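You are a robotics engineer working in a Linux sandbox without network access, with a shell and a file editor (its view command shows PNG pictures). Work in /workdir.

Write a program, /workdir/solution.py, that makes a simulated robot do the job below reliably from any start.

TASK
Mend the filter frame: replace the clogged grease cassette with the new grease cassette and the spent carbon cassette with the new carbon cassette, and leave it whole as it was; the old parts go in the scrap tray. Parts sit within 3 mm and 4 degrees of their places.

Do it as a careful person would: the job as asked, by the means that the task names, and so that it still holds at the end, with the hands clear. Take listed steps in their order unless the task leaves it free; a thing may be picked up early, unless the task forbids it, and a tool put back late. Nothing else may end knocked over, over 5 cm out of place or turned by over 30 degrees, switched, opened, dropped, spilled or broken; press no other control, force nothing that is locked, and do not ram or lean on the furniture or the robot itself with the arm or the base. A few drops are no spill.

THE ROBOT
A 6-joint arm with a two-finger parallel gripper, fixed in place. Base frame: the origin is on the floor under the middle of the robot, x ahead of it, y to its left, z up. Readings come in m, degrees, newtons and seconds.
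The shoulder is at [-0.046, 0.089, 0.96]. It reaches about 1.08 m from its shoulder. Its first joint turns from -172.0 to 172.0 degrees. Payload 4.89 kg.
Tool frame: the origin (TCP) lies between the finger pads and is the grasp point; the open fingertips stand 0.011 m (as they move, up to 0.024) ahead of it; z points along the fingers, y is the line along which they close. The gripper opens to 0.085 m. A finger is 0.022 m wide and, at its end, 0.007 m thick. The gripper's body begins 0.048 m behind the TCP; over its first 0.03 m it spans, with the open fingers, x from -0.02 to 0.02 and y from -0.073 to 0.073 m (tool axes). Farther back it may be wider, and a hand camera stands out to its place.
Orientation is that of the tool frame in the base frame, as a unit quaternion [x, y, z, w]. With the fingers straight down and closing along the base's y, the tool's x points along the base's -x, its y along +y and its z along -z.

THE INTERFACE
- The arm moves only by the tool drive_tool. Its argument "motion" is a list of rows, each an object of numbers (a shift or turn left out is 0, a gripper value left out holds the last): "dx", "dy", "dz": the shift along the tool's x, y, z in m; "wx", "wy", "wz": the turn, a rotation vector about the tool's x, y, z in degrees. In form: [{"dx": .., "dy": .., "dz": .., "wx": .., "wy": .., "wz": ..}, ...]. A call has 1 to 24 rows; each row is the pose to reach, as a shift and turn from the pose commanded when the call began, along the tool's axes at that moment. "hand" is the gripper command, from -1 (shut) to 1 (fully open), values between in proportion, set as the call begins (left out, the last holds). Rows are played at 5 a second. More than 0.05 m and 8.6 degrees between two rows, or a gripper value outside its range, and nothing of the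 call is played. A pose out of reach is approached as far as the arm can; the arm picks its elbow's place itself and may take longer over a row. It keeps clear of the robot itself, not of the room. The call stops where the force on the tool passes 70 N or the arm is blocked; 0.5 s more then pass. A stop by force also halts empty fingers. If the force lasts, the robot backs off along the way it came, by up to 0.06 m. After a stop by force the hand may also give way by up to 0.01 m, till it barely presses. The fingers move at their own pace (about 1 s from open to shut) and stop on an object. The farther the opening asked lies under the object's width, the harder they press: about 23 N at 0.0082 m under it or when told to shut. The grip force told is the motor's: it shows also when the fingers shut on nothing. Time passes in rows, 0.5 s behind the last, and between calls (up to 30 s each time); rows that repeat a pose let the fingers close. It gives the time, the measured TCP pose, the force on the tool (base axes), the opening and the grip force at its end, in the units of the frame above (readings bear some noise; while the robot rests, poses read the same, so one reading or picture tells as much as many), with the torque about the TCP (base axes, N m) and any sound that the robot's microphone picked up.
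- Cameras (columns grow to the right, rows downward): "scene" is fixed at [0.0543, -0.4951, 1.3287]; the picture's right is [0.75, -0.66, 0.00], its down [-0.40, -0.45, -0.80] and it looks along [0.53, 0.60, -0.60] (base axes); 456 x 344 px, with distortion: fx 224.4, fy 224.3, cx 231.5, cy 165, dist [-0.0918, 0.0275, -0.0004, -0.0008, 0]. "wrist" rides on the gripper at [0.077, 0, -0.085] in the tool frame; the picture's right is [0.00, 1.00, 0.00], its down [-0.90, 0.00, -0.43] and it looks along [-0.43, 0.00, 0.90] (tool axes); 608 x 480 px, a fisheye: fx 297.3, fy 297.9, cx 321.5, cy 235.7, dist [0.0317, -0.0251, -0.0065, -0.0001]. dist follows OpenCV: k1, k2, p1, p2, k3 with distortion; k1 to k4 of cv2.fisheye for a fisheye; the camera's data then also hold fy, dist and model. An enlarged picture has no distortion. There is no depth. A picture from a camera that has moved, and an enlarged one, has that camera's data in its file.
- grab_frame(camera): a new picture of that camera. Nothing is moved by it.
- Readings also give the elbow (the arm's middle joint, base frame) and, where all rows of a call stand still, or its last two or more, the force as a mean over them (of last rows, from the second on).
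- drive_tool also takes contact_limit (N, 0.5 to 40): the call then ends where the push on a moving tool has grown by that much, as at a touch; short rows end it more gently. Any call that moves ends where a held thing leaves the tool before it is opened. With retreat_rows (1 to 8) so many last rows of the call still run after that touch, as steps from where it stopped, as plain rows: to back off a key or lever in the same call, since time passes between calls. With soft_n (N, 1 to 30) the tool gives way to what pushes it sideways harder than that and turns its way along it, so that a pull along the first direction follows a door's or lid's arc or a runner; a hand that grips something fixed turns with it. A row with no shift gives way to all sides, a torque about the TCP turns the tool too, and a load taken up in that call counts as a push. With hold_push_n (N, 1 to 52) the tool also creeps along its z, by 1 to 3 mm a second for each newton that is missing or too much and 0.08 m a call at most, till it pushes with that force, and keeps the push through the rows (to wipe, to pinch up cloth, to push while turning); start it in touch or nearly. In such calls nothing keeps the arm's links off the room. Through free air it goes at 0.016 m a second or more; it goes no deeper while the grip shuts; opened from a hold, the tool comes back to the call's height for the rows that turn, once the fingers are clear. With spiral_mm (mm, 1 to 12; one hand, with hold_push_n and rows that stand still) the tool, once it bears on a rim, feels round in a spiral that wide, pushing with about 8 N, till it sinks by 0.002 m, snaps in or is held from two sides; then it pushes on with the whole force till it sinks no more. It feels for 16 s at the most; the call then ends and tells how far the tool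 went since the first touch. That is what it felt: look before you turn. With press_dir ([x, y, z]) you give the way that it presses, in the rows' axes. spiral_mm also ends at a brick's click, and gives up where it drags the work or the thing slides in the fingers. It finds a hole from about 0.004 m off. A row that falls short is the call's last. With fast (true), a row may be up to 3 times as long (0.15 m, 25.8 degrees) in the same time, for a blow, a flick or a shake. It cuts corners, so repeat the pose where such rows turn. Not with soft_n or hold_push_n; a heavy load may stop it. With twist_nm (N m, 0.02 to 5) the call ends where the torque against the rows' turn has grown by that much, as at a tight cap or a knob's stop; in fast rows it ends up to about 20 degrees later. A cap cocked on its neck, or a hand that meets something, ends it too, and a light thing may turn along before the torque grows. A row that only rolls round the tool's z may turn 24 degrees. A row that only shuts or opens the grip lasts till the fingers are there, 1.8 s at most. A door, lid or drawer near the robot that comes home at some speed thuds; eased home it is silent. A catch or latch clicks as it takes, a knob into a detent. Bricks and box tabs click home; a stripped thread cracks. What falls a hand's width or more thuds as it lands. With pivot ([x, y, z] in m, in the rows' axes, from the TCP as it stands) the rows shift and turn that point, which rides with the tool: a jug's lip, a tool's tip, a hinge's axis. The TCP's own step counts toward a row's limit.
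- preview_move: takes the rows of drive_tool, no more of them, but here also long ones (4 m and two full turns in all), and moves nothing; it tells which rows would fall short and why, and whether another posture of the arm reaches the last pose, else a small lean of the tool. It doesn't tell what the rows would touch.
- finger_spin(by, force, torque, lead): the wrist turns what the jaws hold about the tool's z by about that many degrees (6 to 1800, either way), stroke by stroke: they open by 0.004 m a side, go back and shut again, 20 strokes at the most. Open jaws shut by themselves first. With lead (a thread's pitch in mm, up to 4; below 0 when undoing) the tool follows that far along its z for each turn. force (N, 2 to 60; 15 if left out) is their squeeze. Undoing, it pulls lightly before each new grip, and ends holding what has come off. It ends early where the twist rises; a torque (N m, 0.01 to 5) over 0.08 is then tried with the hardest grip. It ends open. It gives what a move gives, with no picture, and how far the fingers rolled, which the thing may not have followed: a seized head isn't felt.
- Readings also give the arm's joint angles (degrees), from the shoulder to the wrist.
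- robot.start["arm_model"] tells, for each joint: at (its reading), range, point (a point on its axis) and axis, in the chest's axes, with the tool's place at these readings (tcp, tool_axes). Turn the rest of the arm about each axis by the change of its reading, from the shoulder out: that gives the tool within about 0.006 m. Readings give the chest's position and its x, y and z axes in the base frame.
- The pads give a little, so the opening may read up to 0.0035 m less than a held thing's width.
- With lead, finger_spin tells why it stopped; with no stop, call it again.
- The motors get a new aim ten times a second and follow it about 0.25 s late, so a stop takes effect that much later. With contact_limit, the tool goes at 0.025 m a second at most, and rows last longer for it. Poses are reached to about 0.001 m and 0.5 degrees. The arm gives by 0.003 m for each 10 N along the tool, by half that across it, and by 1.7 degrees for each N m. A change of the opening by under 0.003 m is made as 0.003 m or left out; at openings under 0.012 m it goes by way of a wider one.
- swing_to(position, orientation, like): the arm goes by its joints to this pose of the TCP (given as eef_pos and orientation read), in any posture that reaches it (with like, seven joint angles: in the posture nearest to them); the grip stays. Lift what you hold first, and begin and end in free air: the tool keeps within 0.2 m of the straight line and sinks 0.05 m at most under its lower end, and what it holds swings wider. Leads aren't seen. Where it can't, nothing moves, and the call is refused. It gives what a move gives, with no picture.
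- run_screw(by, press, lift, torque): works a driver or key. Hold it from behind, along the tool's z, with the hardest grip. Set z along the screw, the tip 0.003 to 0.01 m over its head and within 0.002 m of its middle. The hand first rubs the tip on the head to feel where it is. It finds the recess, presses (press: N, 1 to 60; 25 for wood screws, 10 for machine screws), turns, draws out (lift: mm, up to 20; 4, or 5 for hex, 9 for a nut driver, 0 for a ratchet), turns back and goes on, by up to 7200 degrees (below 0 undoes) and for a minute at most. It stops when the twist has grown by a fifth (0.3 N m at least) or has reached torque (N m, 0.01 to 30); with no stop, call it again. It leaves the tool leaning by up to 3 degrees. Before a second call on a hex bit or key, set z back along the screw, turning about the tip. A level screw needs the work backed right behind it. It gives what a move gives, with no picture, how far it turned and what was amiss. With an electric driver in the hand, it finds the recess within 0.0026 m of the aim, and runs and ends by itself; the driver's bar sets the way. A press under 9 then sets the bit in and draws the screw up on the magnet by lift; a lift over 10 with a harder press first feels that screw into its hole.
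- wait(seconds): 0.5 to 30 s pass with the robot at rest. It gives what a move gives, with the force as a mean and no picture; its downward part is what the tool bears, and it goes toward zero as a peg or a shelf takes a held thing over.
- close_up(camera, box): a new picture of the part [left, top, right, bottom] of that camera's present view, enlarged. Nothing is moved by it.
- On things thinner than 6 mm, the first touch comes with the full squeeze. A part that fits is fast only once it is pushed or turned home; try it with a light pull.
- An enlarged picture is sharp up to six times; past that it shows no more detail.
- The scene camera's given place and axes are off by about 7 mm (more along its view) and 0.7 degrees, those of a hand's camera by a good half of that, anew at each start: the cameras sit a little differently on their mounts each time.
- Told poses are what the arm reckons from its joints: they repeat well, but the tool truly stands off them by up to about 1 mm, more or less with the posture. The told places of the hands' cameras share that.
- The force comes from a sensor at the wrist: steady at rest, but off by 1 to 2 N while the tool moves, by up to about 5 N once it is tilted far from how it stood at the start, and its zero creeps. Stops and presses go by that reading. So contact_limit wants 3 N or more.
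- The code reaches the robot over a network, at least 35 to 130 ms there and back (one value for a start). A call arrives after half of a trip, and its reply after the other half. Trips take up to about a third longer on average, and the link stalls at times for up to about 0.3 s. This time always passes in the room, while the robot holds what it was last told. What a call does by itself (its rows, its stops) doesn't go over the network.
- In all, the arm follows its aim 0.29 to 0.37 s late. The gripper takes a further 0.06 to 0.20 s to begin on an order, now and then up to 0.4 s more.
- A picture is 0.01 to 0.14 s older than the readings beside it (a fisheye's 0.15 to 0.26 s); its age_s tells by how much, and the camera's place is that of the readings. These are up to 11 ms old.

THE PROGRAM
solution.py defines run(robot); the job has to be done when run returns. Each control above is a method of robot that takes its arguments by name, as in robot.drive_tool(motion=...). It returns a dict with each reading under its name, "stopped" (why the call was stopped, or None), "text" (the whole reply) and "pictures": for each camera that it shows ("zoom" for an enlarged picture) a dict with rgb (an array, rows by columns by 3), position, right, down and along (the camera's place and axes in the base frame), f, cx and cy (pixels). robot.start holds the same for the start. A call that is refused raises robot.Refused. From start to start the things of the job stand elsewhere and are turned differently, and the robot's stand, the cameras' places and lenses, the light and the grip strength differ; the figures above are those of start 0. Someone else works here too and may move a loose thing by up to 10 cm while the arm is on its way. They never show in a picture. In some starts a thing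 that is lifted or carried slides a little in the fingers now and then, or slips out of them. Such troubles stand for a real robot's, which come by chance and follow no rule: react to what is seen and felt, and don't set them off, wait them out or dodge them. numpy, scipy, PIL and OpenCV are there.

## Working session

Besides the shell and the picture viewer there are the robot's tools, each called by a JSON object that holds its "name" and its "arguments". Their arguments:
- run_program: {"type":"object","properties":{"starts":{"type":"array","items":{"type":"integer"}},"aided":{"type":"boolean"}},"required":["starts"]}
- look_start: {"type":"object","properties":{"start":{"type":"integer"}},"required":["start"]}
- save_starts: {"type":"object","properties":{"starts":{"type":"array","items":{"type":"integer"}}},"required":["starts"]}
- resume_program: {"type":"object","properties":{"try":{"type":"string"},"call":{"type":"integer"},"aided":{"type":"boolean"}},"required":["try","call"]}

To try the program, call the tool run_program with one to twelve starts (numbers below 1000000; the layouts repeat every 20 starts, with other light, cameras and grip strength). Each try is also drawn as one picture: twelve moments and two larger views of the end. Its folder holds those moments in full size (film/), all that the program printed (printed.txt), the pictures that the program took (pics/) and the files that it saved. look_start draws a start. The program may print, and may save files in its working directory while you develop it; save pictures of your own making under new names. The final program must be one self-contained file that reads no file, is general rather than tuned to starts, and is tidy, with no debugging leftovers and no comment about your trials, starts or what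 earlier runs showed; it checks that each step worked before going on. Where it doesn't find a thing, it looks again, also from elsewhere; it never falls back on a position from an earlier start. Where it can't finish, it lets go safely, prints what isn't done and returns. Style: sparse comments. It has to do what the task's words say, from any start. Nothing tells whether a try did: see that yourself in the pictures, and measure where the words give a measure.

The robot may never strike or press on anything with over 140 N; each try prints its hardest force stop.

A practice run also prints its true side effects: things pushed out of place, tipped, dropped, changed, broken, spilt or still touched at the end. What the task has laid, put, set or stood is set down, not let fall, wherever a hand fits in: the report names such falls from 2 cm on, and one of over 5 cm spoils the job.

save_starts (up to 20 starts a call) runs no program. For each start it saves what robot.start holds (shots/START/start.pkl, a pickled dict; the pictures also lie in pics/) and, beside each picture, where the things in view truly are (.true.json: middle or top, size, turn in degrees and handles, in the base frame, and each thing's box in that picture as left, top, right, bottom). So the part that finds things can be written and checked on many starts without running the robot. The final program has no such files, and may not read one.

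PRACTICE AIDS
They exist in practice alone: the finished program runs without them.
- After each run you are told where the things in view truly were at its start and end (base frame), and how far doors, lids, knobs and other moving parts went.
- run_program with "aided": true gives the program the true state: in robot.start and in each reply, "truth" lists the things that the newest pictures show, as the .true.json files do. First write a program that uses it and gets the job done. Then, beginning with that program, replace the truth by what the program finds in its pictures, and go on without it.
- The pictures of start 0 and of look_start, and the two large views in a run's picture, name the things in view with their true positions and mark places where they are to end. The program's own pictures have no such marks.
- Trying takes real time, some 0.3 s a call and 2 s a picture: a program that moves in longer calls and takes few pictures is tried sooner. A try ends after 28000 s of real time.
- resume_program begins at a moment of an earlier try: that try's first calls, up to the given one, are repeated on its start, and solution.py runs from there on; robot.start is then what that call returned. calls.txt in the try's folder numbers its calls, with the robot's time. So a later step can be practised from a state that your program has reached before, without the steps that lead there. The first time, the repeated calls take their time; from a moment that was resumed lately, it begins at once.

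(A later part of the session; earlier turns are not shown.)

{"name": "run_program", "arguments": {"starts": [145835,210401,333603,457005,580206,603408,726610,849812,972014,195217]}}

```text
start 145835: the program ran to its end; ended at 595 s after 330 calls; force stops 0; side effects: none; picture: runs/037_start145835/film.png
truly, at the start (base frame, m): filter frame middle [0.751, 0.183, 0.792], turned -86.0 degrees; new grease cassette middle [0.637, -0.113, 0.771], turned -89.0 degrees; new carbon cassette middle [0.82, -0.109, 0.767], turned -89.0 degrees; backing grid middle [0.741, 0.247, 0.779], turned -86.0 degrees; backing grid middle [0.75, 0.118, 0.779], turned -86.0 degrees; wire retainer middle [0.731, 0.247, 0.795], turned -86.0 degrees; wire retainer middle [0.74, 0.117, 0.795], turned -86.0 degrees; clogged grease cassette middle [0.736, 0.182, 0.775], turned -86.0 degrees; spent carbon cassette middle [0.746, 0.182, 0.776], turned -86.0 degrees; scrap top [0.727, 0.499, 0.756], turned -89.0 degrees; scrap tray middle [0.727, 0.499, 0.772], turned -89.0 degrees
truly, at the end (base frame, m): filter frame middle [0.751, 0.183, 0.792], turned -86.0 degrees; new grease cassette middle [0.735, 0.182, 0.775], turned -86.0 degrees; new carbon cassette middle [0.745, 0.182, 0.776], turned -86.0 degrees; backing grid middle [0.742, 0.248, 0.779], turned -86.0 degrees; backing grid middle [0.75, 0.117, 0.779], turned -86.0 degrees; wire retainer middle [0.731, 0.247, 0.795], turned -86.0 degrees; wire retainer middle [0.74, 0.117, 0.795], turned -86.0 degrees; clogged grease cassette middle [0.788, 0.492, 0.775], turned -89.0 degrees; spent carbon cassette middle [0.624, 0.488, 0.771], turned -89.0 degrees; scrap top [0.727, 0.499, 0.756],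 turned -89.0 degrees; scrap tray middle [0.727, 0.499, 0.772], turned -89.0 degrees; brown work board middle [0.734, 0.194, 0.746], turned -89.0 degrees
the left grid slipped out of the fingers
The filter frame is mended.

start 210401: the program ran to its end; ended at 533 s after 308 calls; force stops 0; side effects: none; picture: runs/037_start210401/film.png
truly, at the start (base frame, m): filter frame middle [0.689, 0.312, 0.792], turned -94.0 degrees; new grease cassette middle [0.59, 0.021, 0.771], turned -90.0 degrees; new carbon cassette middle [0.773, 0.022, 0.767], turned -90.0 degrees; backing grid middle [0.688, 0.377, 0.779], turned -94.0 degrees; backing grid middle [0.678, 0.247, 0.779], turned -94.0 degrees; wire retainer middle [0.678, 0.378, 0.795], turned -94.0 degrees; wire retainer middle [0.668, 0.248, 0.795], turned -94.0 degrees; clogged grease cassette middle [0.673, 0.313, 0.775], turned -94.0 degrees; spent carbon cassette middle [0.683, 0.312, 0.776], turned -94.0 degrees; scrap top [0.692, 0.631, 0.756], turned -90.0 degrees
truly, at the end (base frame, m): filter frame middle [0.689, 0.312, 0.792], turned -94.0 degrees; new grease cassette middle [0.673, 0.314, 0.775], turned -94.0 degrees; new carbon cassette middle [0.684, 0.312, 0.776], turned -94.0 degrees; backing grid middle [0.689, 0.377, 0.779], turned -94.0 degrees; backing grid middle [0.679, 0.247, 0.779], turned -94.0 degrees; wire retainer middle [0.678, 0.378, 0.795], turned -94.0 degrees; wire retainer middle [0.668, 0.248, 0.795], turned -94.0 degrees; clogged grease cassette middle [0.754, 0.624, 0.775], turned -90.0 degrees; spent carbon cassette middle [0.591, 0.623, 0.771], turned -90.0 degrees; scrap top [0.692, 0.631, 0.756], turned -90.0 degrees; scrap tray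 middle [0.692, 0.631, 0.772], turned -90.0 degrees; brown work board middle [0.694, 0.326, 0.746], turned -90.0 degrees
The filter frame is mended.

start 333603: the program ran to its end; ended at 689 s after 367 calls; force stops 0; side effects: none; picture: runs/037_start333603/film.png
truly, at the start (base frame, m): filter frame middle [0.758, 0.214, 0.792], turned -87.0 degrees; new grease cassette middle [0.628, -0.064, 0.771], turned -90.0 degrees; new carbon cassette middle [0.869, -0.064, 0.767], turned 88.0 degrees; backing grid middle [0.749, 0.279, 0.779], turned -87.0 degrees; backing grid middle [0.755, 0.149, 0.779], turned -87.0 degrees; wire retainer middle [0.739, 0.278, 0.795], turned -87.0 degrees; wire retainer middle [0.745, 0.148, 0.795], turned -87.0 degrees; clogged grease cassette middle [0.742, 0.213, 0.775], turned -87.0 degrees; spent carbon cassette middle [0.752, 0.214, 0.776], turned -87.0 degrees; scrap top [0.729, 0.547, 0.756], turned -90.0 degrees
truly, at the end (base frame, m): filter frame middle [0.758, 0.214, 0.792], turned -87.0 degrees; new grease cassette middle [0.742, 0.213, 0.775], turned -87.0 degrees; new carbon cassette middle [0.754, 0.214, 0.776], turned 93.0 degrees; backing grid middle [0.75, 0.279, 0.779], turned -87.0 degrees; backing grid middle [0.757, 0.149, 0.779], turned -87.0 degrees; wire retainer middle [0.739, 0.278, 0.795], turned -87.0 degrees; wire retainer middle [0.745, 0.149, 0.795], turned -87.0 degrees; clogged grease cassette middle [0.79, 0.539, 0.775], turned -90.0 degrees; spent carbon cassette middle [0.626, 0.538, 0.771], turned -90.0 degrees; scrap top [0.729, 0.547, 0.756], turned -90.0 degrees; scrap tray middle [0.729, 0.547, 0.772], turned -90.0 degrees; brown work board middle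 [0.731, 0.242, 0.746], turned -90.0 degrees
the left retainer slipped out of the fingers
the left retainer slipped out of the fingers
The filter frame is mended.

start 457005: the program ran to its end; ended at 544 s after 319 calls; force stops 0; side effects: none; picture: runs/037_start457005/film.png
truly, at the start (base frame, m): filter frame middle [0.706, 0.343, 0.792], turned -90.0 degrees; new grease cassette middle [0.517, 0.072, 0.771], turned -90.0 degrees; new carbon cassette middle [0.7, 0.073, 0.767], turned -90.0 degrees; backing grid middle [0.7, 0.408, 0.779], turned -90.0 degrees; backing grid middle [0.7, 0.278, 0.779], turned -90.0 degrees; wire retainer middle [0.69, 0.408, 0.795], turned -90.0 degrees; wire retainer middle [0.69, 0.278, 0.795], turned -90.0 degrees; clogged grease cassette middle [0.69, 0.343, 0.775], turned -90.0 degrees; spent carbon cassette middle [0.7, 0.343, 0.776], turned -90.0 degrees; scrap top [0.619, 0.683, 0.756], turned -90.0 degrees
truly, at the end (base frame, m): filter frame middle [0.706, 0.343, 0.792], turned -90.0 degrees; new grease cassette middle [0.691, 0.344, 0.775], turned -90.0 degrees; new carbon cassette middle [0.702, 0.343, 0.776], turned -90.0 degrees; backing grid middle [0.702, 0.409, 0.779], turned -90.0 degrees; backing grid middle [0.701, 0.277, 0.779], turned -90.0 degrees; wire retainer middle [0.69, 0.408, 0.795], turned -91.0 degrees; wire retainer middle [0.69, 0.278, 0.795], turned -90.0 degrees; clogged grease cassette middle [0.681, 0.676, 0.775], turned -90.0 degrees; spent carbon cassette middle [0.517, 0.674, 0.771], turned -90.0 degrees; scrap tray middle [0.62, 0.683, 0.772], turned -90.0 degrees; brown work board middle [0.621, 0.378, 0.746], turned -90.0 degrees
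The filter frame is mended.

start 580206: the program ran to its end; ended at 888 s after 471 calls; force stops 0; side effects: none; picture: runs/037_start580206/film.png
truly, at the start (base frame, m): filter frame middle [0.811, 0.299, 0.792], turned -94.0 degrees; new grease cassette middle [0.688, -0.007, 0.771], turned -89.0 degrees; new carbon cassette middle [0.871, -0.003, 0.767], turned -89.0 degrees; backing grid middle [0.81, 0.364, 0.779], turned -94.0 degrees; backing grid middle [0.801, 0.234, 0.779], turned -94.0 degrees; wire retainer middle [0.8, 0.365, 0.795], turned -94.0 degrees; wire retainer middle [0.791, 0.235, 0.795], turned -94.0 degrees; clogged grease cassette middle [0.795, 0.3, 0.775], turned -94.0 degrees; spent carbon cassette middle [0.805, 0.299, 0.776], turned -94.0 degrees; scrap top [0.778, 0.605, 0.756], turned -89.0 degrees; brown work board middle [0.785, 0.3, 0.746], turned -89.0 degrees
truly, at the end (base frame, m): filter frame middle [0.812, 0.3, 0.792], turned -94.0 degrees; new grease cassette middle [0.797, 0.301, 0.775], turned -94.0 degrees; new carbon cassette middle [0.808, 0.3, 0.776], turned -94.0 degrees; backing grid middle [0.812, 0.365, 0.779], turned -94.0 degrees; backing grid middle [0.804, 0.235, 0.779], turned -94.0 degrees; wire retainer middle [0.801, 0.365, 0.795], turned -94.0 degrees; wire retainer middle [0.792, 0.236, 0.795], turned -94.0 degrees; clogged grease cassette middle [0.839, 0.598, 0.775], turned -89.0 degrees; spent carbon cassette middle [0.676, 0.595, 0.771], turned -89.0 degrees; scrap top [0.778, 0.605, 0.756], turned -89.0 degrees; scrap tray middle [0.778, 0.605, 0.772], turned -89.0 degrees; brown work board middle [0.785, 0.301, 0.746], turned -89.0 degrees
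the left grid slipped out of the fingers
the left grid wasn't caught by its handle
the left grid slipped out of the fingers
the right retainer slipped out of the fingers
the right retainer sprang out of its clips
The filter frame is mended.

start 603408: the program ran to its end; ended at 583 s after 324 calls; force stops 0; side effects: none; picture: runs/037_start603408/film.png
truly, at the start (base frame, m): filter frame middle [0.803, 0.367, 0.792], turned -81.0 degrees; new grease cassette middle [0.589, 0.079, 0.771], turned 90.0 degrees; new carbon cassette middle [0.857, 0.058, 0.767], turned -78.0 degrees; backing grid middle [0.788, 0.43, 0.779], turned -81.0 degrees; backing grid middle [0.807, 0.302, 0.779], turned -81.0 degrees; wire retainer middle [0.778, 0.429, 0.795], turned -81.0 degrees; wire retainer middle [0.797, 0.3, 0.795], turned -81.0 degrees; clogged grease cassette middle [0.788, 0.364, 0.775], turned -81.0 degrees; spent carbon cassette middle [0.798, 0.366, 0.776], turned -81.0 degrees; scrap top [0.728, 0.695, 0.756], turned -90.0 degrees
truly, at the end (base frame, m): filter frame middle [0.803, 0.367, 0.792], turned -82.0 degrees; new grease cassette middle [0.787, 0.365, 0.775], turned -82.0 degrees; new carbon cassette middle [0.797, 0.366, 0.776], turned -81.0 degrees; backing grid middle [0.788, 0.431, 0.779], turned -81.0 degrees; backing grid middle [0.807, 0.302, 0.779], turned -81.0 degrees; wire retainer middle [0.778, 0.429, 0.795], turned -82.0 degrees; wire retainer middle [0.797, 0.3, 0.795], turned -82.0 degrees; clogged grease cassette middle [0.789, 0.687, 0.775], turned -90.0 degrees; spent carbon cassette middle [0.626, 0.687, 0.771], turned -90.0 degrees; scrap top [0.728, 0.695, 0.756], turned -90.0 degrees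; scrap tray middle [0.728, 0.695, 0.772], turned -90.0 degrees; brown work board middle [0.729, 0.39, 0.746], turned -90.0 degrees
The filter frame is mended.

start 726610: the program ran to its end; ended at 609 s after 336 calls; force stops 0; side effects: none; picture: runs/037_start726610/film.png
truly, at the start (base frame, m): filter frame middle [0.618, 0.253, 0.792], turned -84.0 degrees; new grease cassette middle [0.479, -0.049, 0.771], turned -90.0 degrees; new carbon cassette middle [0.662, -0.05, 0.767], turned -90.0 degrees; backing grid middle [0.606, 0.317, 0.779], turned -84.0 degrees; backing grid middle [0.619, 0.188, 0.779], turned -84.0 degrees; wire retainer middle [0.596, 0.316, 0.795], turned -84.0 degrees; wire retainer middle [0.609, 0.187, 0.795], turned -84.0 degrees; clogged grease cassette middle [0.603, 0.251, 0.775], turned -84.0 degrees; spent carbon cassette middle [0.613, 0.252, 0.776], turned -84.0 degrees; scrap top [0.587, 0.56, 0.756], turned -90.0 degrees; brown work board middle [0.585, 0.255, 0.746], turned -90.0 degrees; leaflet middle [0.918, 0.296, 0.873], turned -90.0 degrees
truly, at the end (base frame, m): filter frame middle [0.618, 0.253, 0.792], turned -84.0 degrees; new grease cassette middle [0.603, 0.252, 0.775], turned -84.0 degrees; new carbon cassette middle [0.614, 0.253, 0.776], turned -84.0 degrees; backing grid middle [0.607, 0.318, 0.779], turned -85.0 degrees; backing grid middle [0.62, 0.188, 0.779], turned -85.0 degrees; wire retainer middle [0.596, 0.316, 0.795], turned -84.0 degrees; wire retainer middle [0.609, 0.187, 0.795], turned -85.0 degrees; clogged grease cassette middle [0.648, 0.553, 0.775], turned -90.0 degrees; spent carbon cassette middle [0.483, 0.553, 0.771], turned -90.0 degrees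; scrap top [0.587, 0.56, 0.756], turned -90.0 degrees; scrap tray middle [0.587, 0.56, 0.772], turned -90.0 degrees; brown work board middle [0.585, 0.255, 0.746], turned -90.0 degrees
the left grid slipped out of the fingers
The filter frame is mended.

start 849812: the program ran to its end; ended at 660 s after 335 calls; force stops 0; side effects: none; picture: runs/037_start849812/film.png
truly, at the start (base frame, m): filter frame middle [0.738, 0.216, 0.792], turned -83.0 degrees; new grease cassette middle [0.587, -0.134, 0.771], turned 87.0 degrees; new carbon cassette middle [0.781, -0.123, 0.767], turned 91.0 degrees; backing grid middle [0.725, 0.28, 0.779], turned -83.0 degrees; backing grid middle [0.74, 0.151, 0.779], turned -83.0 degrees; wire retainer middle [0.715, 0.279, 0.795], turned -83.0 degrees; wire retainer middle [0.73, 0.149, 0.795], turned -83.0 degrees; clogged grease cassette middle [0.723, 0.214, 0.775], turned -83.0 degrees; spent carbon cassette middle [0.733, 0.215, 0.776], turned -83.0 degrees; scrap top [0.718, 0.531, 0.756], turned -90.0 degrees
truly, at the end (base frame, m): filter frame middle [0.738, 0.216, 0.792], turned -83.0 degrees; new grease cassette middle [0.723, 0.214, 0.775], turned -83.0 degrees; new carbon cassette middle [0.733, 0.215, 0.776], turned 97.0 degrees; backing grid middle [0.726, 0.28, 0.779], turned -83.0 degrees; backing grid middle [0.74, 0.15, 0.779], turned -83.0 degrees; wire retainer middle [0.715, 0.279, 0.795], turned -83.0 degrees; wire retainer middle [0.73, 0.149, 0.795], turned -83.0 degrees; clogged grease cassette middle [0.779, 0.523, 0.775], turned -91.0 degrees; spent carbon cassette middle [0.616, 0.525, 0.771], turned -91.0 degrees; scrap top [0.718, 0.531, 0.756], turned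 -90.0 degrees; scrap tray middle [0.718, 0.531, 0.772], turned -90.0 degrees; brown work board middle [0.716, 0.226, 0.746], turned -90.0 degrees
the right grid slipped out of the fingers
The filter frame is mended.

start 972014: the program ran to its end; ended at 654 s after 354 calls; force stops 0; side effects: none; picture: runs/037_start972014/film.png
truly, at the start (base frame, m): filter frame middle [0.64, 0.291, 0.792], turned -101.0 degrees; new grease cassette middle [0.526, -0.007, 0.771], turned -90.0 degrees; new carbon cassette middle [0.709, -0.006, 0.767], turned -90.0 degrees; backing grid middle [0.646, 0.356, 0.779], turned -101.0 degrees; backing grid middle [0.622, 0.228, 0.779], turned -101.0 degrees; wire retainer middle [0.636, 0.358, 0.795], turned -101.0 degrees; wire retainer middle [0.612, 0.23, 0.795], turned -101.0 degrees; clogged grease cassette middle [0.624, 0.294, 0.775], turned -101.0 degrees; spent carbon cassette middle [0.634, 0.292, 0.776], turned -101.0 degrees; scrap top [0.627, 0.604, 0.756], turned -90.0 degrees
truly, at the end (base frame, m): filter frame middle [0.64, 0.291, 0.792], turned -101.0 degrees; new grease cassette middle [0.624, 0.295, 0.775], turned -101.0 degrees; new carbon cassette middle [0.634, 0.291, 0.776], turned -101.0 degrees; backing grid middle [0.647, 0.356, 0.779], turned -101.0 degrees; backing grid middle [0.622, 0.228, 0.779], turned -101.0 degrees; wire retainer middle [0.636, 0.358, 0.795], turned -101.0 degrees; wire retainer middle [0.612, 0.23, 0.795], turned -101.0 degrees; clogged grease cassette middle [0.687, 0.596, 0.775], turned -90.0 degrees; spent carbon cassette middle [0.524, 0.595, 0.771], turned -90.0 degrees; scrap top [0.627, 0.604, 0.756], turned -90.0 degrees;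 scrap tray middle [0.627, 0.604, 0.772], turned -90.0 degrees; brown work board middle [0.629, 0.299, 0.746], turned -90.0 degrees
the new carbon cassette wasn't caught by its handle
the new carbon cassette slipped out of the fingers
The filter frame is mended.

start 195217: the program ran to its end; ended at 600 s after 328 calls; force stops 0; side effects: none; picture: runs/037_start195217/film.png
truly, at the start (base frame, m): filter frame middle [0.624, 0.247, 0.792], turned -90.0 degrees; new grease cassette middle [0.587, -0.066, 0.771], turned -90.0 degrees; new carbon cassette middle [0.823, -0.121, 0.767], turned 8.0 degrees; backing grid middle [0.618, 0.312, 0.779], turned -90.0 degrees; backing grid middle [0.618, 0.182, 0.779], turned -90.0 degrees; wire retainer middle [0.608, 0.312, 0.795], turned -90.0 degrees; wire retainer middle [0.608, 0.182, 0.795], turned -90.0 degrees; clogged grease cassette middle [0.608, 0.247, 0.775], turned -90.0 degrees; spent carbon cassette middle [0.618, 0.247, 0.776], turned -90.0 degrees; scrap top [0.692, 0.544, 0.756], turned -90.0 degrees; brown work board middle [0.692, 0.239, 0.746], turned -90.0 degrees
truly, at the end (base frame, m): filter frame middle [0.624, 0.247, 0.792], turned -90.0 degrees; new grease cassette middle [0.608, 0.247, 0.775], turned -90.0 degrees; new carbon cassette middle [0.618, 0.248, 0.776], turned 90.0 degrees; backing grid middle [0.619, 0.312, 0.779], turned -90.0 degrees; backing grid middle [0.619, 0.182, 0.779], turned -90.0 degrees; wire retainer middle [0.608, 0.312, 0.795], turned -90.0 degrees; wire retainer middle [0.608, 0.182, 0.795], turned -90.0 degrees; clogged grease cassette middle [0.753, 0.535, 0.775], turned -90.0 degrees; spent carbon cassette middle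 [0.59, 0.536, 0.771], turned -90.0 degrees; scrap top [0.692, 0.544, 0.756], turned -90.0 degrees; scrap tray middle [0.692, 0.544, 0.772], turned -90.0 degrees; brown work board middle [0.692, 0.239, 0.746], turned -90.0 degrees
the left grid wasn't caught by its handle
The filter frame is mended.
```

{"name": "run_program", "arguments": {"starts": [301100,412202,523304,634407,745509,856611,967713,178816,289918,390019]}}

```text
start 301100: the program ran to its end; ended at 558 s after 314 calls; force stops 0; side effects: none; picture: runs/038_start301100/film.png
truly, at the start (base frame, m): filter frame middle [0.802, 0.231, 0.792], turned -86.0 degrees; new grease cassette middle [0.61, -0.049, 0.771], turned -92.0 degrees; new carbon cassette middle [0.793, -0.056, 0.767], turned -92.0 degrees; backing grid middle [0.792, 0.296, 0.779], turned -86.0 degrees; backing grid middle [0.801, 0.166, 0.779], turned -86.0 degrees; wire retainer middle [0.782, 0.295, 0.795], turned -86.0 degrees; wire retainer middle [0.791, 0.165, 0.795], turned -86.0 degrees; clogged grease cassette middle [0.786, 0.23, 0.775], turned -86.0 degrees; spent carbon cassette middle [0.796, 0.231, 0.776], turned -86.0 degrees; scrap top [0.739, 0.556, 0.756], turned -92.0 degrees
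truly, at the end (base frame, m): filter frame middle [0.802, 0.231, 0.792], turned -86.0 degrees; new grease cassette middle [0.787, 0.231, 0.775], turned -86.0 degrees; new carbon cassette middle [0.798, 0.231, 0.776], turned -86.0 degrees; backing grid middle [0.792, 0.296, 0.779], turned -86.0 degrees; backing grid middle [0.802, 0.166, 0.779], turned -86.0 degrees; wire retainer middle [0.781, 0.295, 0.795], turned -86.0 degrees; wire retainer middle [0.79, 0.166, 0.795], turned -86.0 degrees; clogged grease cassette middle [0.798, 0.544, 0.775], turned -93.0 degrees; spent carbon cassette middle [0.636, 0.552, 0.771], turned -92.0 degrees; scrap top [0.739, 0.556, 0.756], turned -92.0 degrees; scrap tray middle [0.739, 0.556, 0.772], turned -92.0 degrees; brown work board middle [0.727, 0.251, 0.746], turned -92.0 degrees
The filter frame is mended.

start 412202: the program ran to its end; ended at 611 s after 331 calls; force stops 0; side effects: none; picture: runs/038_start412202/film.png
truly, at the start (base frame, m): filter frame middle [0.597, 0.259, 0.792], turned -95.0 degrees; new grease cassette middle [0.455, -0.032, 0.771], turned -91.0 degrees; new carbon cassette middle [0.693, -0.032, 0.767], turned -79.0 degrees; backing grid middle [0.597, 0.324, 0.779], turned -95.0 degrees; backing grid middle [0.585, 0.195, 0.779], turned -95.0 degrees; wire retainer middle [0.587, 0.325, 0.795], turned -95.0 degrees; wire retainer middle [0.575, 0.196, 0.795], turned -95.0 degrees; clogged grease cassette middle [0.581, 0.261, 0.775], turned -95.0 degrees; spent carbon cassette middle [0.591, 0.26, 0.776], turned -95.0 degrees; scrap top [0.575, 0.575, 0.756], turned -91.0 degrees; brown work board middle [0.567, 0.27, 0.746], turned -91.0 degrees
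truly, at the end (base frame, m): filter frame middle [0.597, 0.259, 0.792], turned -95.0 degrees; new grease cassette middle [0.581, 0.261, 0.775], turned -95.0 degrees; new carbon cassette middle [0.592, 0.259, 0.776], turned -95.0 degrees; backing grid middle [0.598, 0.325, 0.779], turned -95.0 degrees; backing grid middle [0.586, 0.194, 0.779], turned -95.0 degrees; wire retainer middle [0.587, 0.325, 0.795], turned -95.0 degrees; wire retainer middle [0.575, 0.196, 0.795], turned -95.0 degrees; clogged grease cassette middle [0.635, 0.563, 0.775], turned -92.0 degrees; spent carbon cassette middle [0.472, 0.569, 0.771], turned -92.0 degrees; scrap top [0.575, 0.575, 0.756], turned -91.0 degrees; scrap tray middle [0.575, 0.575, 0.772], turned -91.0 degrees; brown work board middle [0.567, 0.27, 0.746], turned -91.0 degrees
the right retainer wasn't caught by its handle
The filter frame is mended.

start 523304: the program ran to its end; ended at 585 s after 333 calls; force stops 0; side effects: none; picture: runs/038_start523304/film.png
truly, at the start (base frame, m): filter frame middle [0.649, 0.294, 0.792], turned -80.0 degrees; new grease cassette middle [0.574, -0.04, 0.771], turned 97.0 degrees; new carbon cassette middle [0.827, -0.039, 0.767], turned -99.0 degrees; backing grid middle [0.632, 0.357, 0.779], turned -80.0 degrees; backing grid middle [0.654, 0.229, 0.779], turned -80.0 degrees; wire retainer middle [0.623, 0.356, 0.795], turned -80.0 degrees; wire retainer middle [0.644, 0.228, 0.795], turned -80.0 degrees; clogged grease cassette middle [0.633, 0.292, 0.775], turned -80.0 degrees; spent carbon cassette middle [0.643, 0.293, 0.776], turned -80.0 degrees; scrap top [0.665, 0.624, 0.756], turned -89.0 degrees; brown work board middle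 [0.669, 0.319, 0.746], turned -89.0 degrees
truly, at the end (base frame, m): filter frame middle [0.649, 0.294, 0.792], turned -81.0 degrees; new grease cassette middle [0.632, 0.292, 0.775], turned -80.0 degrees; new carbon cassette middle [0.643, 0.293, 0.776], turned -81.0 degrees; backing grid middle [0.634, 0.358, 0.779], turned -80.0 degrees; backing grid middle [0.654, 0.229, 0.779], turned -81.0 degrees; wire retainer middle [0.622, 0.356, 0.795], turned -81.0 degrees; wire retainer middle [0.644, 0.228, 0.795], turned -80.0 degrees; clogged grease cassette middle [0.726, 0.616, 0.775], turned -89.0 degrees; spent carbon cassette middle [0.563, 0.615, 0.771], turned -89.0 degrees; scrap top [0.665, 0.624, 0.756], turned -89.0 degrees; scrap tray middle [0.665, 0.624, 0.772], turned -89.0 degrees; brown work board middle [0.669, 0.319, 0.746], turned -89.0 degrees
the new grease cassette wasn't caught by its handle
The filter frame is mended.

start 634407: the program ran to its end; ended at 692 s after 373 calls; force stops 0; side effects: none; picture: runs/038_start634407/film.png
truly, at the start (base frame, m): filter frame middle [0.665, 0.198, 0.792], turned -93.0 degrees; new grease cassette middle [0.593, -0.132, 0.771], turned 95.0 degrees; new carbon cassette middle [0.83, -0.126, 0.767], turned 6.0 degrees; backing grid middle [0.662, 0.264, 0.779], turned -93.0 degrees; backing grid middle [0.655, 0.134, 0.779], turned -93.0 degrees; wire retainer middle [0.652, 0.264, 0.795], turned -93.0 degrees; wire retainer middle [0.645, 0.134, 0.795], turned -93.0 degrees; clogged grease cassette middle [0.649, 0.199, 0.775], turned -93.0 degrees; spent carbon cassette middle [0.659, 0.199, 0.776], turned -93.0 degrees; scrap top [0.722, 0.518, 0.756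], turned -90.0 degrees
truly, at the end (base frame, m): filter frame middle [0.664, 0.198, 0.792], turned -93.0 degrees; new grease cassette middle [0.648, 0.199, 0.775], turned -93.0 degrees; new carbon cassette middle [0.659, 0.198, 0.776], turned 87.0 degrees; backing grid middle [0.663, 0.263, 0.779], turned -93.0 degrees; backing grid middle [0.656, 0.133, 0.779], turned -93.0 degrees; wire retainer middle [0.652, 0.264, 0.795], turned -93.0 degrees; wire retainer middle [0.644, 0.134, 0.795], turned -93.0 degrees; clogged grease cassette middle [0.784, 0.51, 0.775], turned -90.0 degrees; spent carbon cassette middle [0.62, 0.509, 0.771], turned -90.0 degrees; scrap top [0.722, 0.518, 0.756], turned -90.0 degrees; scrap tray middle [0.722, 0.518, 0.772], turned -90.0 degrees; brown work board middle [0.721, 0.213, 0.746], turned -90.0 degrees
the right retainer won't snap into its clips
The filter frame is mended.

start 745509: the program ran to its end; ended at 639 s after 332 calls; force stops 0; side effects: none; picture: runs/038_start745509/film.png
truly, at the start (base frame, m): filter frame middle [0.82, 0.2, 0.792], turned -97.0 degrees; new grease cassette middle [0.66, -0.074, 0.771], turned -92.0 degrees; new carbon cassette middle [0.913, -0.133, 0.767], turned -84.0 degrees; backing grid middle [0.822, 0.265, 0.779], turned -97.0 degrees; backing grid middle [0.806, 0.136, 0.779], turned -97.0 degrees; wire retainer middle [0.812, 0.266, 0.795], turned -97.0 degrees; wire retainer middle [0.796, 0.137, 0.795], turned -97.0 degrees; clogged grease cassette middle [0.804, 0.202, 0.775], turned -97.0 degrees; spent carbon cassette middle [0.814, 0.2, 0.776], turned -97.0 degrees; scrap top [0.784, 0.532, 0.756], turned -92.0 degrees
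truly, at the end (base frame, m): filter frame middle [0.82, 0.2, 0.792], turned -97.0 degrees; new grease cassette middle [0.805, 0.202, 0.775], turned -97.0 degrees; new carbon cassette middle [0.815, 0.201, 0.776], turned -97.0 degrees; backing grid middle [0.823, 0.266, 0.779], turned -97.0 degrees; backing grid middle [0.808, 0.136, 0.779], turned -97.0 degrees; wire retainer middle [0.812, 0.266, 0.795], turned -97.0 degrees; wire retainer middle [0.796, 0.137, 0.795], turned -97.0 degrees; clogged grease cassette middle [0.846, 0.522, 0.775], turned -92.0 degrees; spent carbon cassette middle [0.681, 0.528, 0.771], turned -92.0 degrees; scrap top [0.784, 0.532, 0.756], turned -92.0 degrees; scrap tray middle [0.784, 0.532, 0.772], turned -92.0 degrees; brown work board middle [0.774, 0.227, 0.746], turned -92.0 degrees
the right retainer slipped out of the fingers
The filter frame is mended.

start 856611: the program ran to its end; ended at 714 s after 372 calls; force stops 0; side effects: none; picture: runs/038_start856611/film.png
truly, at the start (base frame, m): filter frame middle [0.669, 0.218, 0.792], turned -95.0 degrees; new grease cassette middle [0.572, -0.079, 0.771], turned -90.0 degrees; new carbon cassette middle [0.796, -0.142, 0.767], turned 51.0 degrees; backing grid middle [0.668, 0.283, 0.779], turned -95.0 degrees; backing grid middle [0.657, 0.154, 0.779], turned -95.0 degrees; wire retainer middle [0.659, 0.284, 0.795], turned -95.0 degrees; wire retainer middle [0.647, 0.155, 0.795], turned -95.0 degrees; clogged grease cassette middle [0.653, 0.22, 0.775], turned -95.0 degrees; spent carbon cassette middle [0.663, 0.219, 0.776], turned -95.0 degrees; scrap top [0.681, 0.53, 0.756], turned -90.0 degrees
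truly, at the end (base frame, m): filter frame middle [0.668, 0.216, 0.792], turned -95.0 degrees; new grease cassette middle [0.653, 0.218, 0.775], turned -95.0 degrees; new carbon cassette middle [0.663, 0.216, 0.776], turned 85.0 degrees; backing grid middle [0.669, 0.281, 0.779], turned -95.0 degrees; backing grid middle [0.658, 0.152, 0.779], turned -95.0 degrees; wire retainer middle [0.658, 0.282, 0.795], turned -95.0 degrees; wire retainer middle [0.647, 0.153, 0.795], turned -96.0 degrees; clogged grease cassette middle [0.742, 0.522, 0.775], turned -90.0 degrees; spent carbon cassette middle [0.578, 0.524, 0.771], turned -91.0 degrees; scrap top [0.681, 0.53, 0.756], turned -90.0 degrees; scrap tray middle [0.681, 0.53, 0.772], turned -90.0 degrees; brown work board middle [0.679, 0.225, 0.746], turned -90.0 degrees
the right retainer won't come free
the right grid wasn't caught by its handle
the right retainer slipped out of the fingers
The filter frame is mended.

start 967713: the program ran to its end; ended at 664 s after 356 calls; force stops 0; side effects: none; picture: runs/038_start967713/film.png
truly, at the start (base frame, m): filter frame middle [0.749, 0.198, 0.792], turned -93.0 degrees; new grease cassette middle [0.627, -0.084, 0.771], turned -89.0 degrees; new carbon cassette middle [0.81, -0.081, 0.767], turned -89.0 degrees; backing grid middle [0.747, 0.263, 0.779], turned -93.0 degrees; backing grid middle [0.74, 0.134, 0.779], turned -93.0 degrees; wire retainer middle [0.737, 0.264, 0.795], turned -93.0 degrees; wire retainer middle [0.73, 0.134, 0.795], turned -93.0 degrees; clogged grease cassette middle [0.734, 0.199, 0.775], turned -93.0 degrees; spent carbon cassette middle [0.744, 0.199, 0.776], turned -93.0 degrees; scrap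 top [0.724, 0.528, 0.756], turned -89.0 degrees
truly, at the end (base frame, m): filter frame middle [0.75, 0.198, 0.792], turned -93.0 degrees; new grease cassette middle [0.734, 0.2, 0.775], turned -93.0 degrees; new carbon cassette middle [0.744, 0.198, 0.776], turned -93.0 degrees; backing grid middle [0.748, 0.263, 0.779], turned -93.0 degrees; backing grid middle [0.741, 0.134, 0.779], turned -93.0 degrees; wire retainer middle [0.737, 0.264, 0.795], turned -93.0 degrees; wire retainer middle [0.73, 0.134, 0.795], turned -93.0 degrees; clogged grease cassette middle [0.785, 0.521, 0.775], turned -89.0 degrees; spent carbon cassette middle [0.621, 0.518, 0.771], turned -89.0 degrees; scrap top [0.724, 0.528, 0.756], turned -89.0 degrees; scrap tray middle [0.724, 0.528, 0.772], turned -89.0 degrees; brown work board middle [0.728, 0.223, 0.746], turned -89.0 degrees
the left retainer slipped out of the fingers
the left retainer slipped out of the fingers
The filter frame is mended.

start 178816: the program ran to its end; ended at 848 s after 452 calls; force stops 0; side effects: none; picture: runs/038_start178816/film.png
truly, at the start (base frame, m): filter frame middle [0.612, 0.36, 0.792], turned -96.0 degrees; new grease cassette middle [0.535, 0.077, 0.771], turned -89.0 degrees; new carbon cassette middle [0.718, 0.079, 0.767], turned -89.0 degrees; backing grid middle [0.612, 0.425, 0.779], turned -96.0 degrees; backing grid middle [0.599, 0.296, 0.779], turned -96.0 degrees; wire retainer middle [0.602, 0.426, 0.795], turned -96.0 degrees; wire retainer middle [0.59, 0.297, 0.795], turned -96.0 degrees; clogged grease cassette middle [0.596, 0.362, 0.775], turned -96.0 degrees; spent carbon cassette middle [0.606, 0.361, 0.776], turned -96.0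 degrees; scrap top [0.631, 0.688, 0.756], turned -89.0 degrees
truly, at the end (base frame, m): filter frame middle [0.612, 0.36, 0.792], turned -96.0 degrees; new grease cassette middle [0.596, 0.362, 0.775], turned -96.0 degrees; new carbon cassette middle [0.606, 0.361, 0.776], turned -96.0 degrees; backing grid middle [0.614, 0.426, 0.779], turned -96.0 degrees; backing grid middle [0.599, 0.296, 0.779], turned -95.0 degrees; wire retainer middle [0.602, 0.426, 0.795], turned -95.0 degrees; wire retainer middle [0.59, 0.297, 0.795], turned -96.0 degrees; clogged grease cassette middle [0.693, 0.68, 0.775], turned -90.0 degrees; spent carbon cassette middle [0.53, 0.678, 0.771], turned -89.0 degrees; scrap top [0.631, 0.688, 0.756], turned -89.0 degrees; scrap tray middle [0.631, 0.688, 0.772], turned -89.0 degrees; brown work board middle [0.636, 0.383, 0.746], turned -89.0 degrees
the right retainer won't snap into its clips
the right retainer wasn't caught by its handle
the right retainer won't snap into its clips
The filter frame is mended.

start 289918: the program ran to its end; ended at 622 s after 336 calls; force stops 0; side effects: none; picture: runs/038_start289918/film.png
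truly, at the start (base frame, m): filter frame middle [0.687, 0.281, 0.792], turned -97.0 degrees; new grease cassette middle [0.618, -0.025, 0.771], turned -89.0 degrees; new carbon cassette middle [0.825, -0.067, 0.767], turned 116.0 degrees; backing grid middle [0.69, 0.346, 0.779], turned -97.0 degrees; backing grid middle [0.673, 0.217, 0.779], turned -97.0 degrees; wire retainer middle [0.68, 0.347, 0.795], turned -97.0 degrees; wire retainer middle [0.663, 0.218, 0.795], turned -97.0 degrees; clogged grease cassette middle [0.672, 0.282, 0.775], turned -97.0 degrees; spent carbon cassette middle [0.682, 0.281, 0.776], turned -97.0 degrees; scrap top [0.709, 0.587, 0.756], turned -89.0 degrees
truly, at the end (base frame, m): filter frame middle [0.687, 0.281, 0.792], turned -97.0 degrees; new grease cassette middle [0.672, 0.283, 0.775], turned -97.0 degrees; new carbon cassette middle [0.682, 0.281, 0.776], turned 83.0 degrees; backing grid middle [0.691, 0.346, 0.779], turned -97.0 degrees; backing grid middle [0.674, 0.217, 0.779], turned -97.0 degrees; wire retainer middle [0.68, 0.347, 0.795], turned -97.0 degrees; wire retainer middle [0.664, 0.218, 0.795], turned -97.0 degrees; clogged grease cassette middle [0.771, 0.579, 0.775], turned -89.0 degrees; spent carbon cassette middle [0.608, 0.576, 0.771], turned -89.0 degrees; scrap top [0.71, 0.587, 0.756], turned -89.0 degrees; scrap tray middle [0.71, 0.587, 0.772], turned -89.0 degrees; brown work board middle [0.716, 0.282, 0.746], turned -89.0 degrees
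the left retainer wasn't caught by its handle
The filter frame is mended.

start 390019: the program ran to its end; ended at 534 s after 308 calls; force stops 0; side effects: none; picture: runs/038_start390019/film.png
truly, at the start (base frame, m): filter frame middle [0.615, 0.213, 0.792], turned -88.0 degrees; new grease cassette middle [0.504, -0.088, 0.771], turned -92.0 degrees; new carbon cassette middle [0.712, -0.103, 0.767], turned -70.0 degrees; backing grid middle [0.606, 0.278, 0.779], turned -88.0 degrees; backing grid middle [0.611, 0.148, 0.779], turned -88.0 degrees; wire retainer middle [0.596, 0.278, 0.795], turned -88.0 degrees; wire retainer middle [0.601, 0.148, 0.795], turned -88.0 degrees; clogged grease cassette middle [0.599, 0.213, 0.775], turned -88.0 degrees; spent carbon cassette middle [0.609, 0.213, 0.776], turned -88.0 degrees; scrap top [0.626, 0.519, 0.756], turned -92.0 degrees; brown work board middle [0.618, 0.214, 0.746], turned -92.0 degrees; leaflet middle [0.963, 0.141, 0.873], turned -92.0 degrees
truly, at the end (base frame, m): filter frame middle [0.614, 0.214, 0.792], turned -88.0 degrees; new grease cassette middle [0.599, 0.214, 0.775], turned -88.0 degrees; new carbon cassette middle [0.609, 0.213, 0.776], turned -88.0 degrees; backing grid middle [0.607, 0.279, 0.779], turned -88.0 degrees; backing grid middle [0.611, 0.148, 0.779], turned -88.0 degrees; wire retainer middle [0.596, 0.278, 0.795], turned -88.0 degrees; wire retainer middle [0.601, 0.148, 0.795], turned -88.0 degrees; clogged grease cassette middle [0.686, 0.51, 0.775], turned -92.0 degrees; spent carbon cassette middle [0.524, 0.514, 0.771], turned -92.0 degrees; scrap top [0.626, 0.519, 0.756], turned -92.0 degrees; scrap tray middle [0.626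, 0.519, 0.772], turned -92.0 degrees; brown work board middle [0.618, 0.214, 0.746], turned -92.0 degrees
The filter frame is mended.
```

```bash
cd /workdir && cmp solution.py dev/final_v6.py && echo identical; wc -l solution.py; python3 -m py_compile solution.py && echo compiles; grep -nE "truth|open\(|pickle|imwrite|\.save\(|np\.load|json" solution.py; ls -d tries/* runs/* 2>/dev/null | tail -15; ls
```

```text
identical
1131 solution.py
compiles
runs/037_start580206
runs/037_start603408
runs/037_start726610
runs/037_start849812
runs/037_start972014
runs/038_start178816
runs/038_start289918
runs/038_start301100
runs/038_start390019
runs/038_start412202
runs/038_start523304
runs/038_start634407
runs/038_start745509
runs/038_start856611
runs/038_start967713
__pycache__
dev
lay.py
pics
runs
shots
solution.py
start0
```

```bash
cd /workdir && for d in runs/037_* runs/038_*; do echo "== $d"; cat $d/printed.txt; done; ls runs/038_start178816; grep -n "#" solution.py | head -60
```

```text
== runs/037_start145835
the left grid slipped out of the fingers
The filter frame is mended.
== runs/037_start195217
the left grid wasn't caught by its handle
The filter frame is mended.
== runs/037_start210401
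The filter frame is mended.
== runs/037_start333603
the left retainer slipped out of the fingers
the left retainer slipped out of the fingers
The filter frame is mended.
== runs/037_start457005
The filter frame is mended.
== runs/037_start580206
the left grid slipped out of the fingers
the left grid wasn't caught by its handle
the left grid slipped out of the fingers
the right retainer slipped out of the fingers
the right retainer sprang out of its clips
The filter frame is mended.
== runs/037_start603408
The filter frame is mended.
== runs/037_start726610
the left grid slipped out of the fingers
The filter frame is mended.
== runs/037_start849812
the right grid slipped out of the fingers
The filter frame is mended.
== runs/037_start972014
the new carbon cassette wasn't caught by its handle
the new carbon cassette slipped out of the fingers
The filter frame is mended.
== runs/038_start178816
the right retainer won't snap into its clips
the right retainer wasn't caught by its handle
the right retainer won't snap into its clips
The filter frame is mended.
== runs/038_start289918
the left retainer wasn't caught by its handle
The filter frame is mended.
== runs/038_start301100
The filter frame is mended.
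== runs/038_start390019
The filter frame is mended.
== runs/038_start412202
the right retainer wasn't caught by its handle
The filter frame is mended.
== runs/038_start523304
the new grease cassette wasn't caught by its handle
The filter frame is mended.
== runs/038_start634407
the right retainer won't snap into its clips
The filter frame is mended.
== runs/038_start745509
the right retainer slipped out of the fingers
The filter frame is mended.
== runs/038_start856611
the right retainer won't come free
the right grid wasn't caught by its handle
the right retainer slipped out of the fingers
The filter frame is mended.
== runs/038_start967713
the left retainer slipped out of the fingers
the left retainer slipped out of the fingers
The filter frame is mended.
calls.txt
film
film.png
pics
printed.txt
solution.py
14:# ---------------------------------------------------------------- poses (4 x 4, metres and degrees)
51:# ---------------------------------------------------------------- edge models of the parts
53:# Colour axes, and for each tone the axes along which a part may differ from what lies beside it.
228:# ---------------------------------------------------------------- pictures and pose fitting
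485:# ---------------------------------------------------------------- the arm
544:            if abs(step[5] - last[5]) > 180:  # past half a turn, keep on the same way round
587:# ---------------------------------------------------------------- what lies where
595:STANDS = [(0.1, 0.2, 0.05, 0), (0.1, 0.28, 0.1, 35), (0.14, 0.45, 0.06, 0)]  # back, up, aside, yaw
670:        self.slots = {self.old_carbon: -104 * MM, self.old_grease: 59 * MM}  # along the tray
796:# ---------------------------------------------------------------- the job
892:        self.hunt([bench.new_grease], [bench.new_grease.pose[:2, 3]])  # which way round it lies shows only close by
939:        if clipped:  # a slow pull would lift the light frame along; a short tug leaves it behind
```

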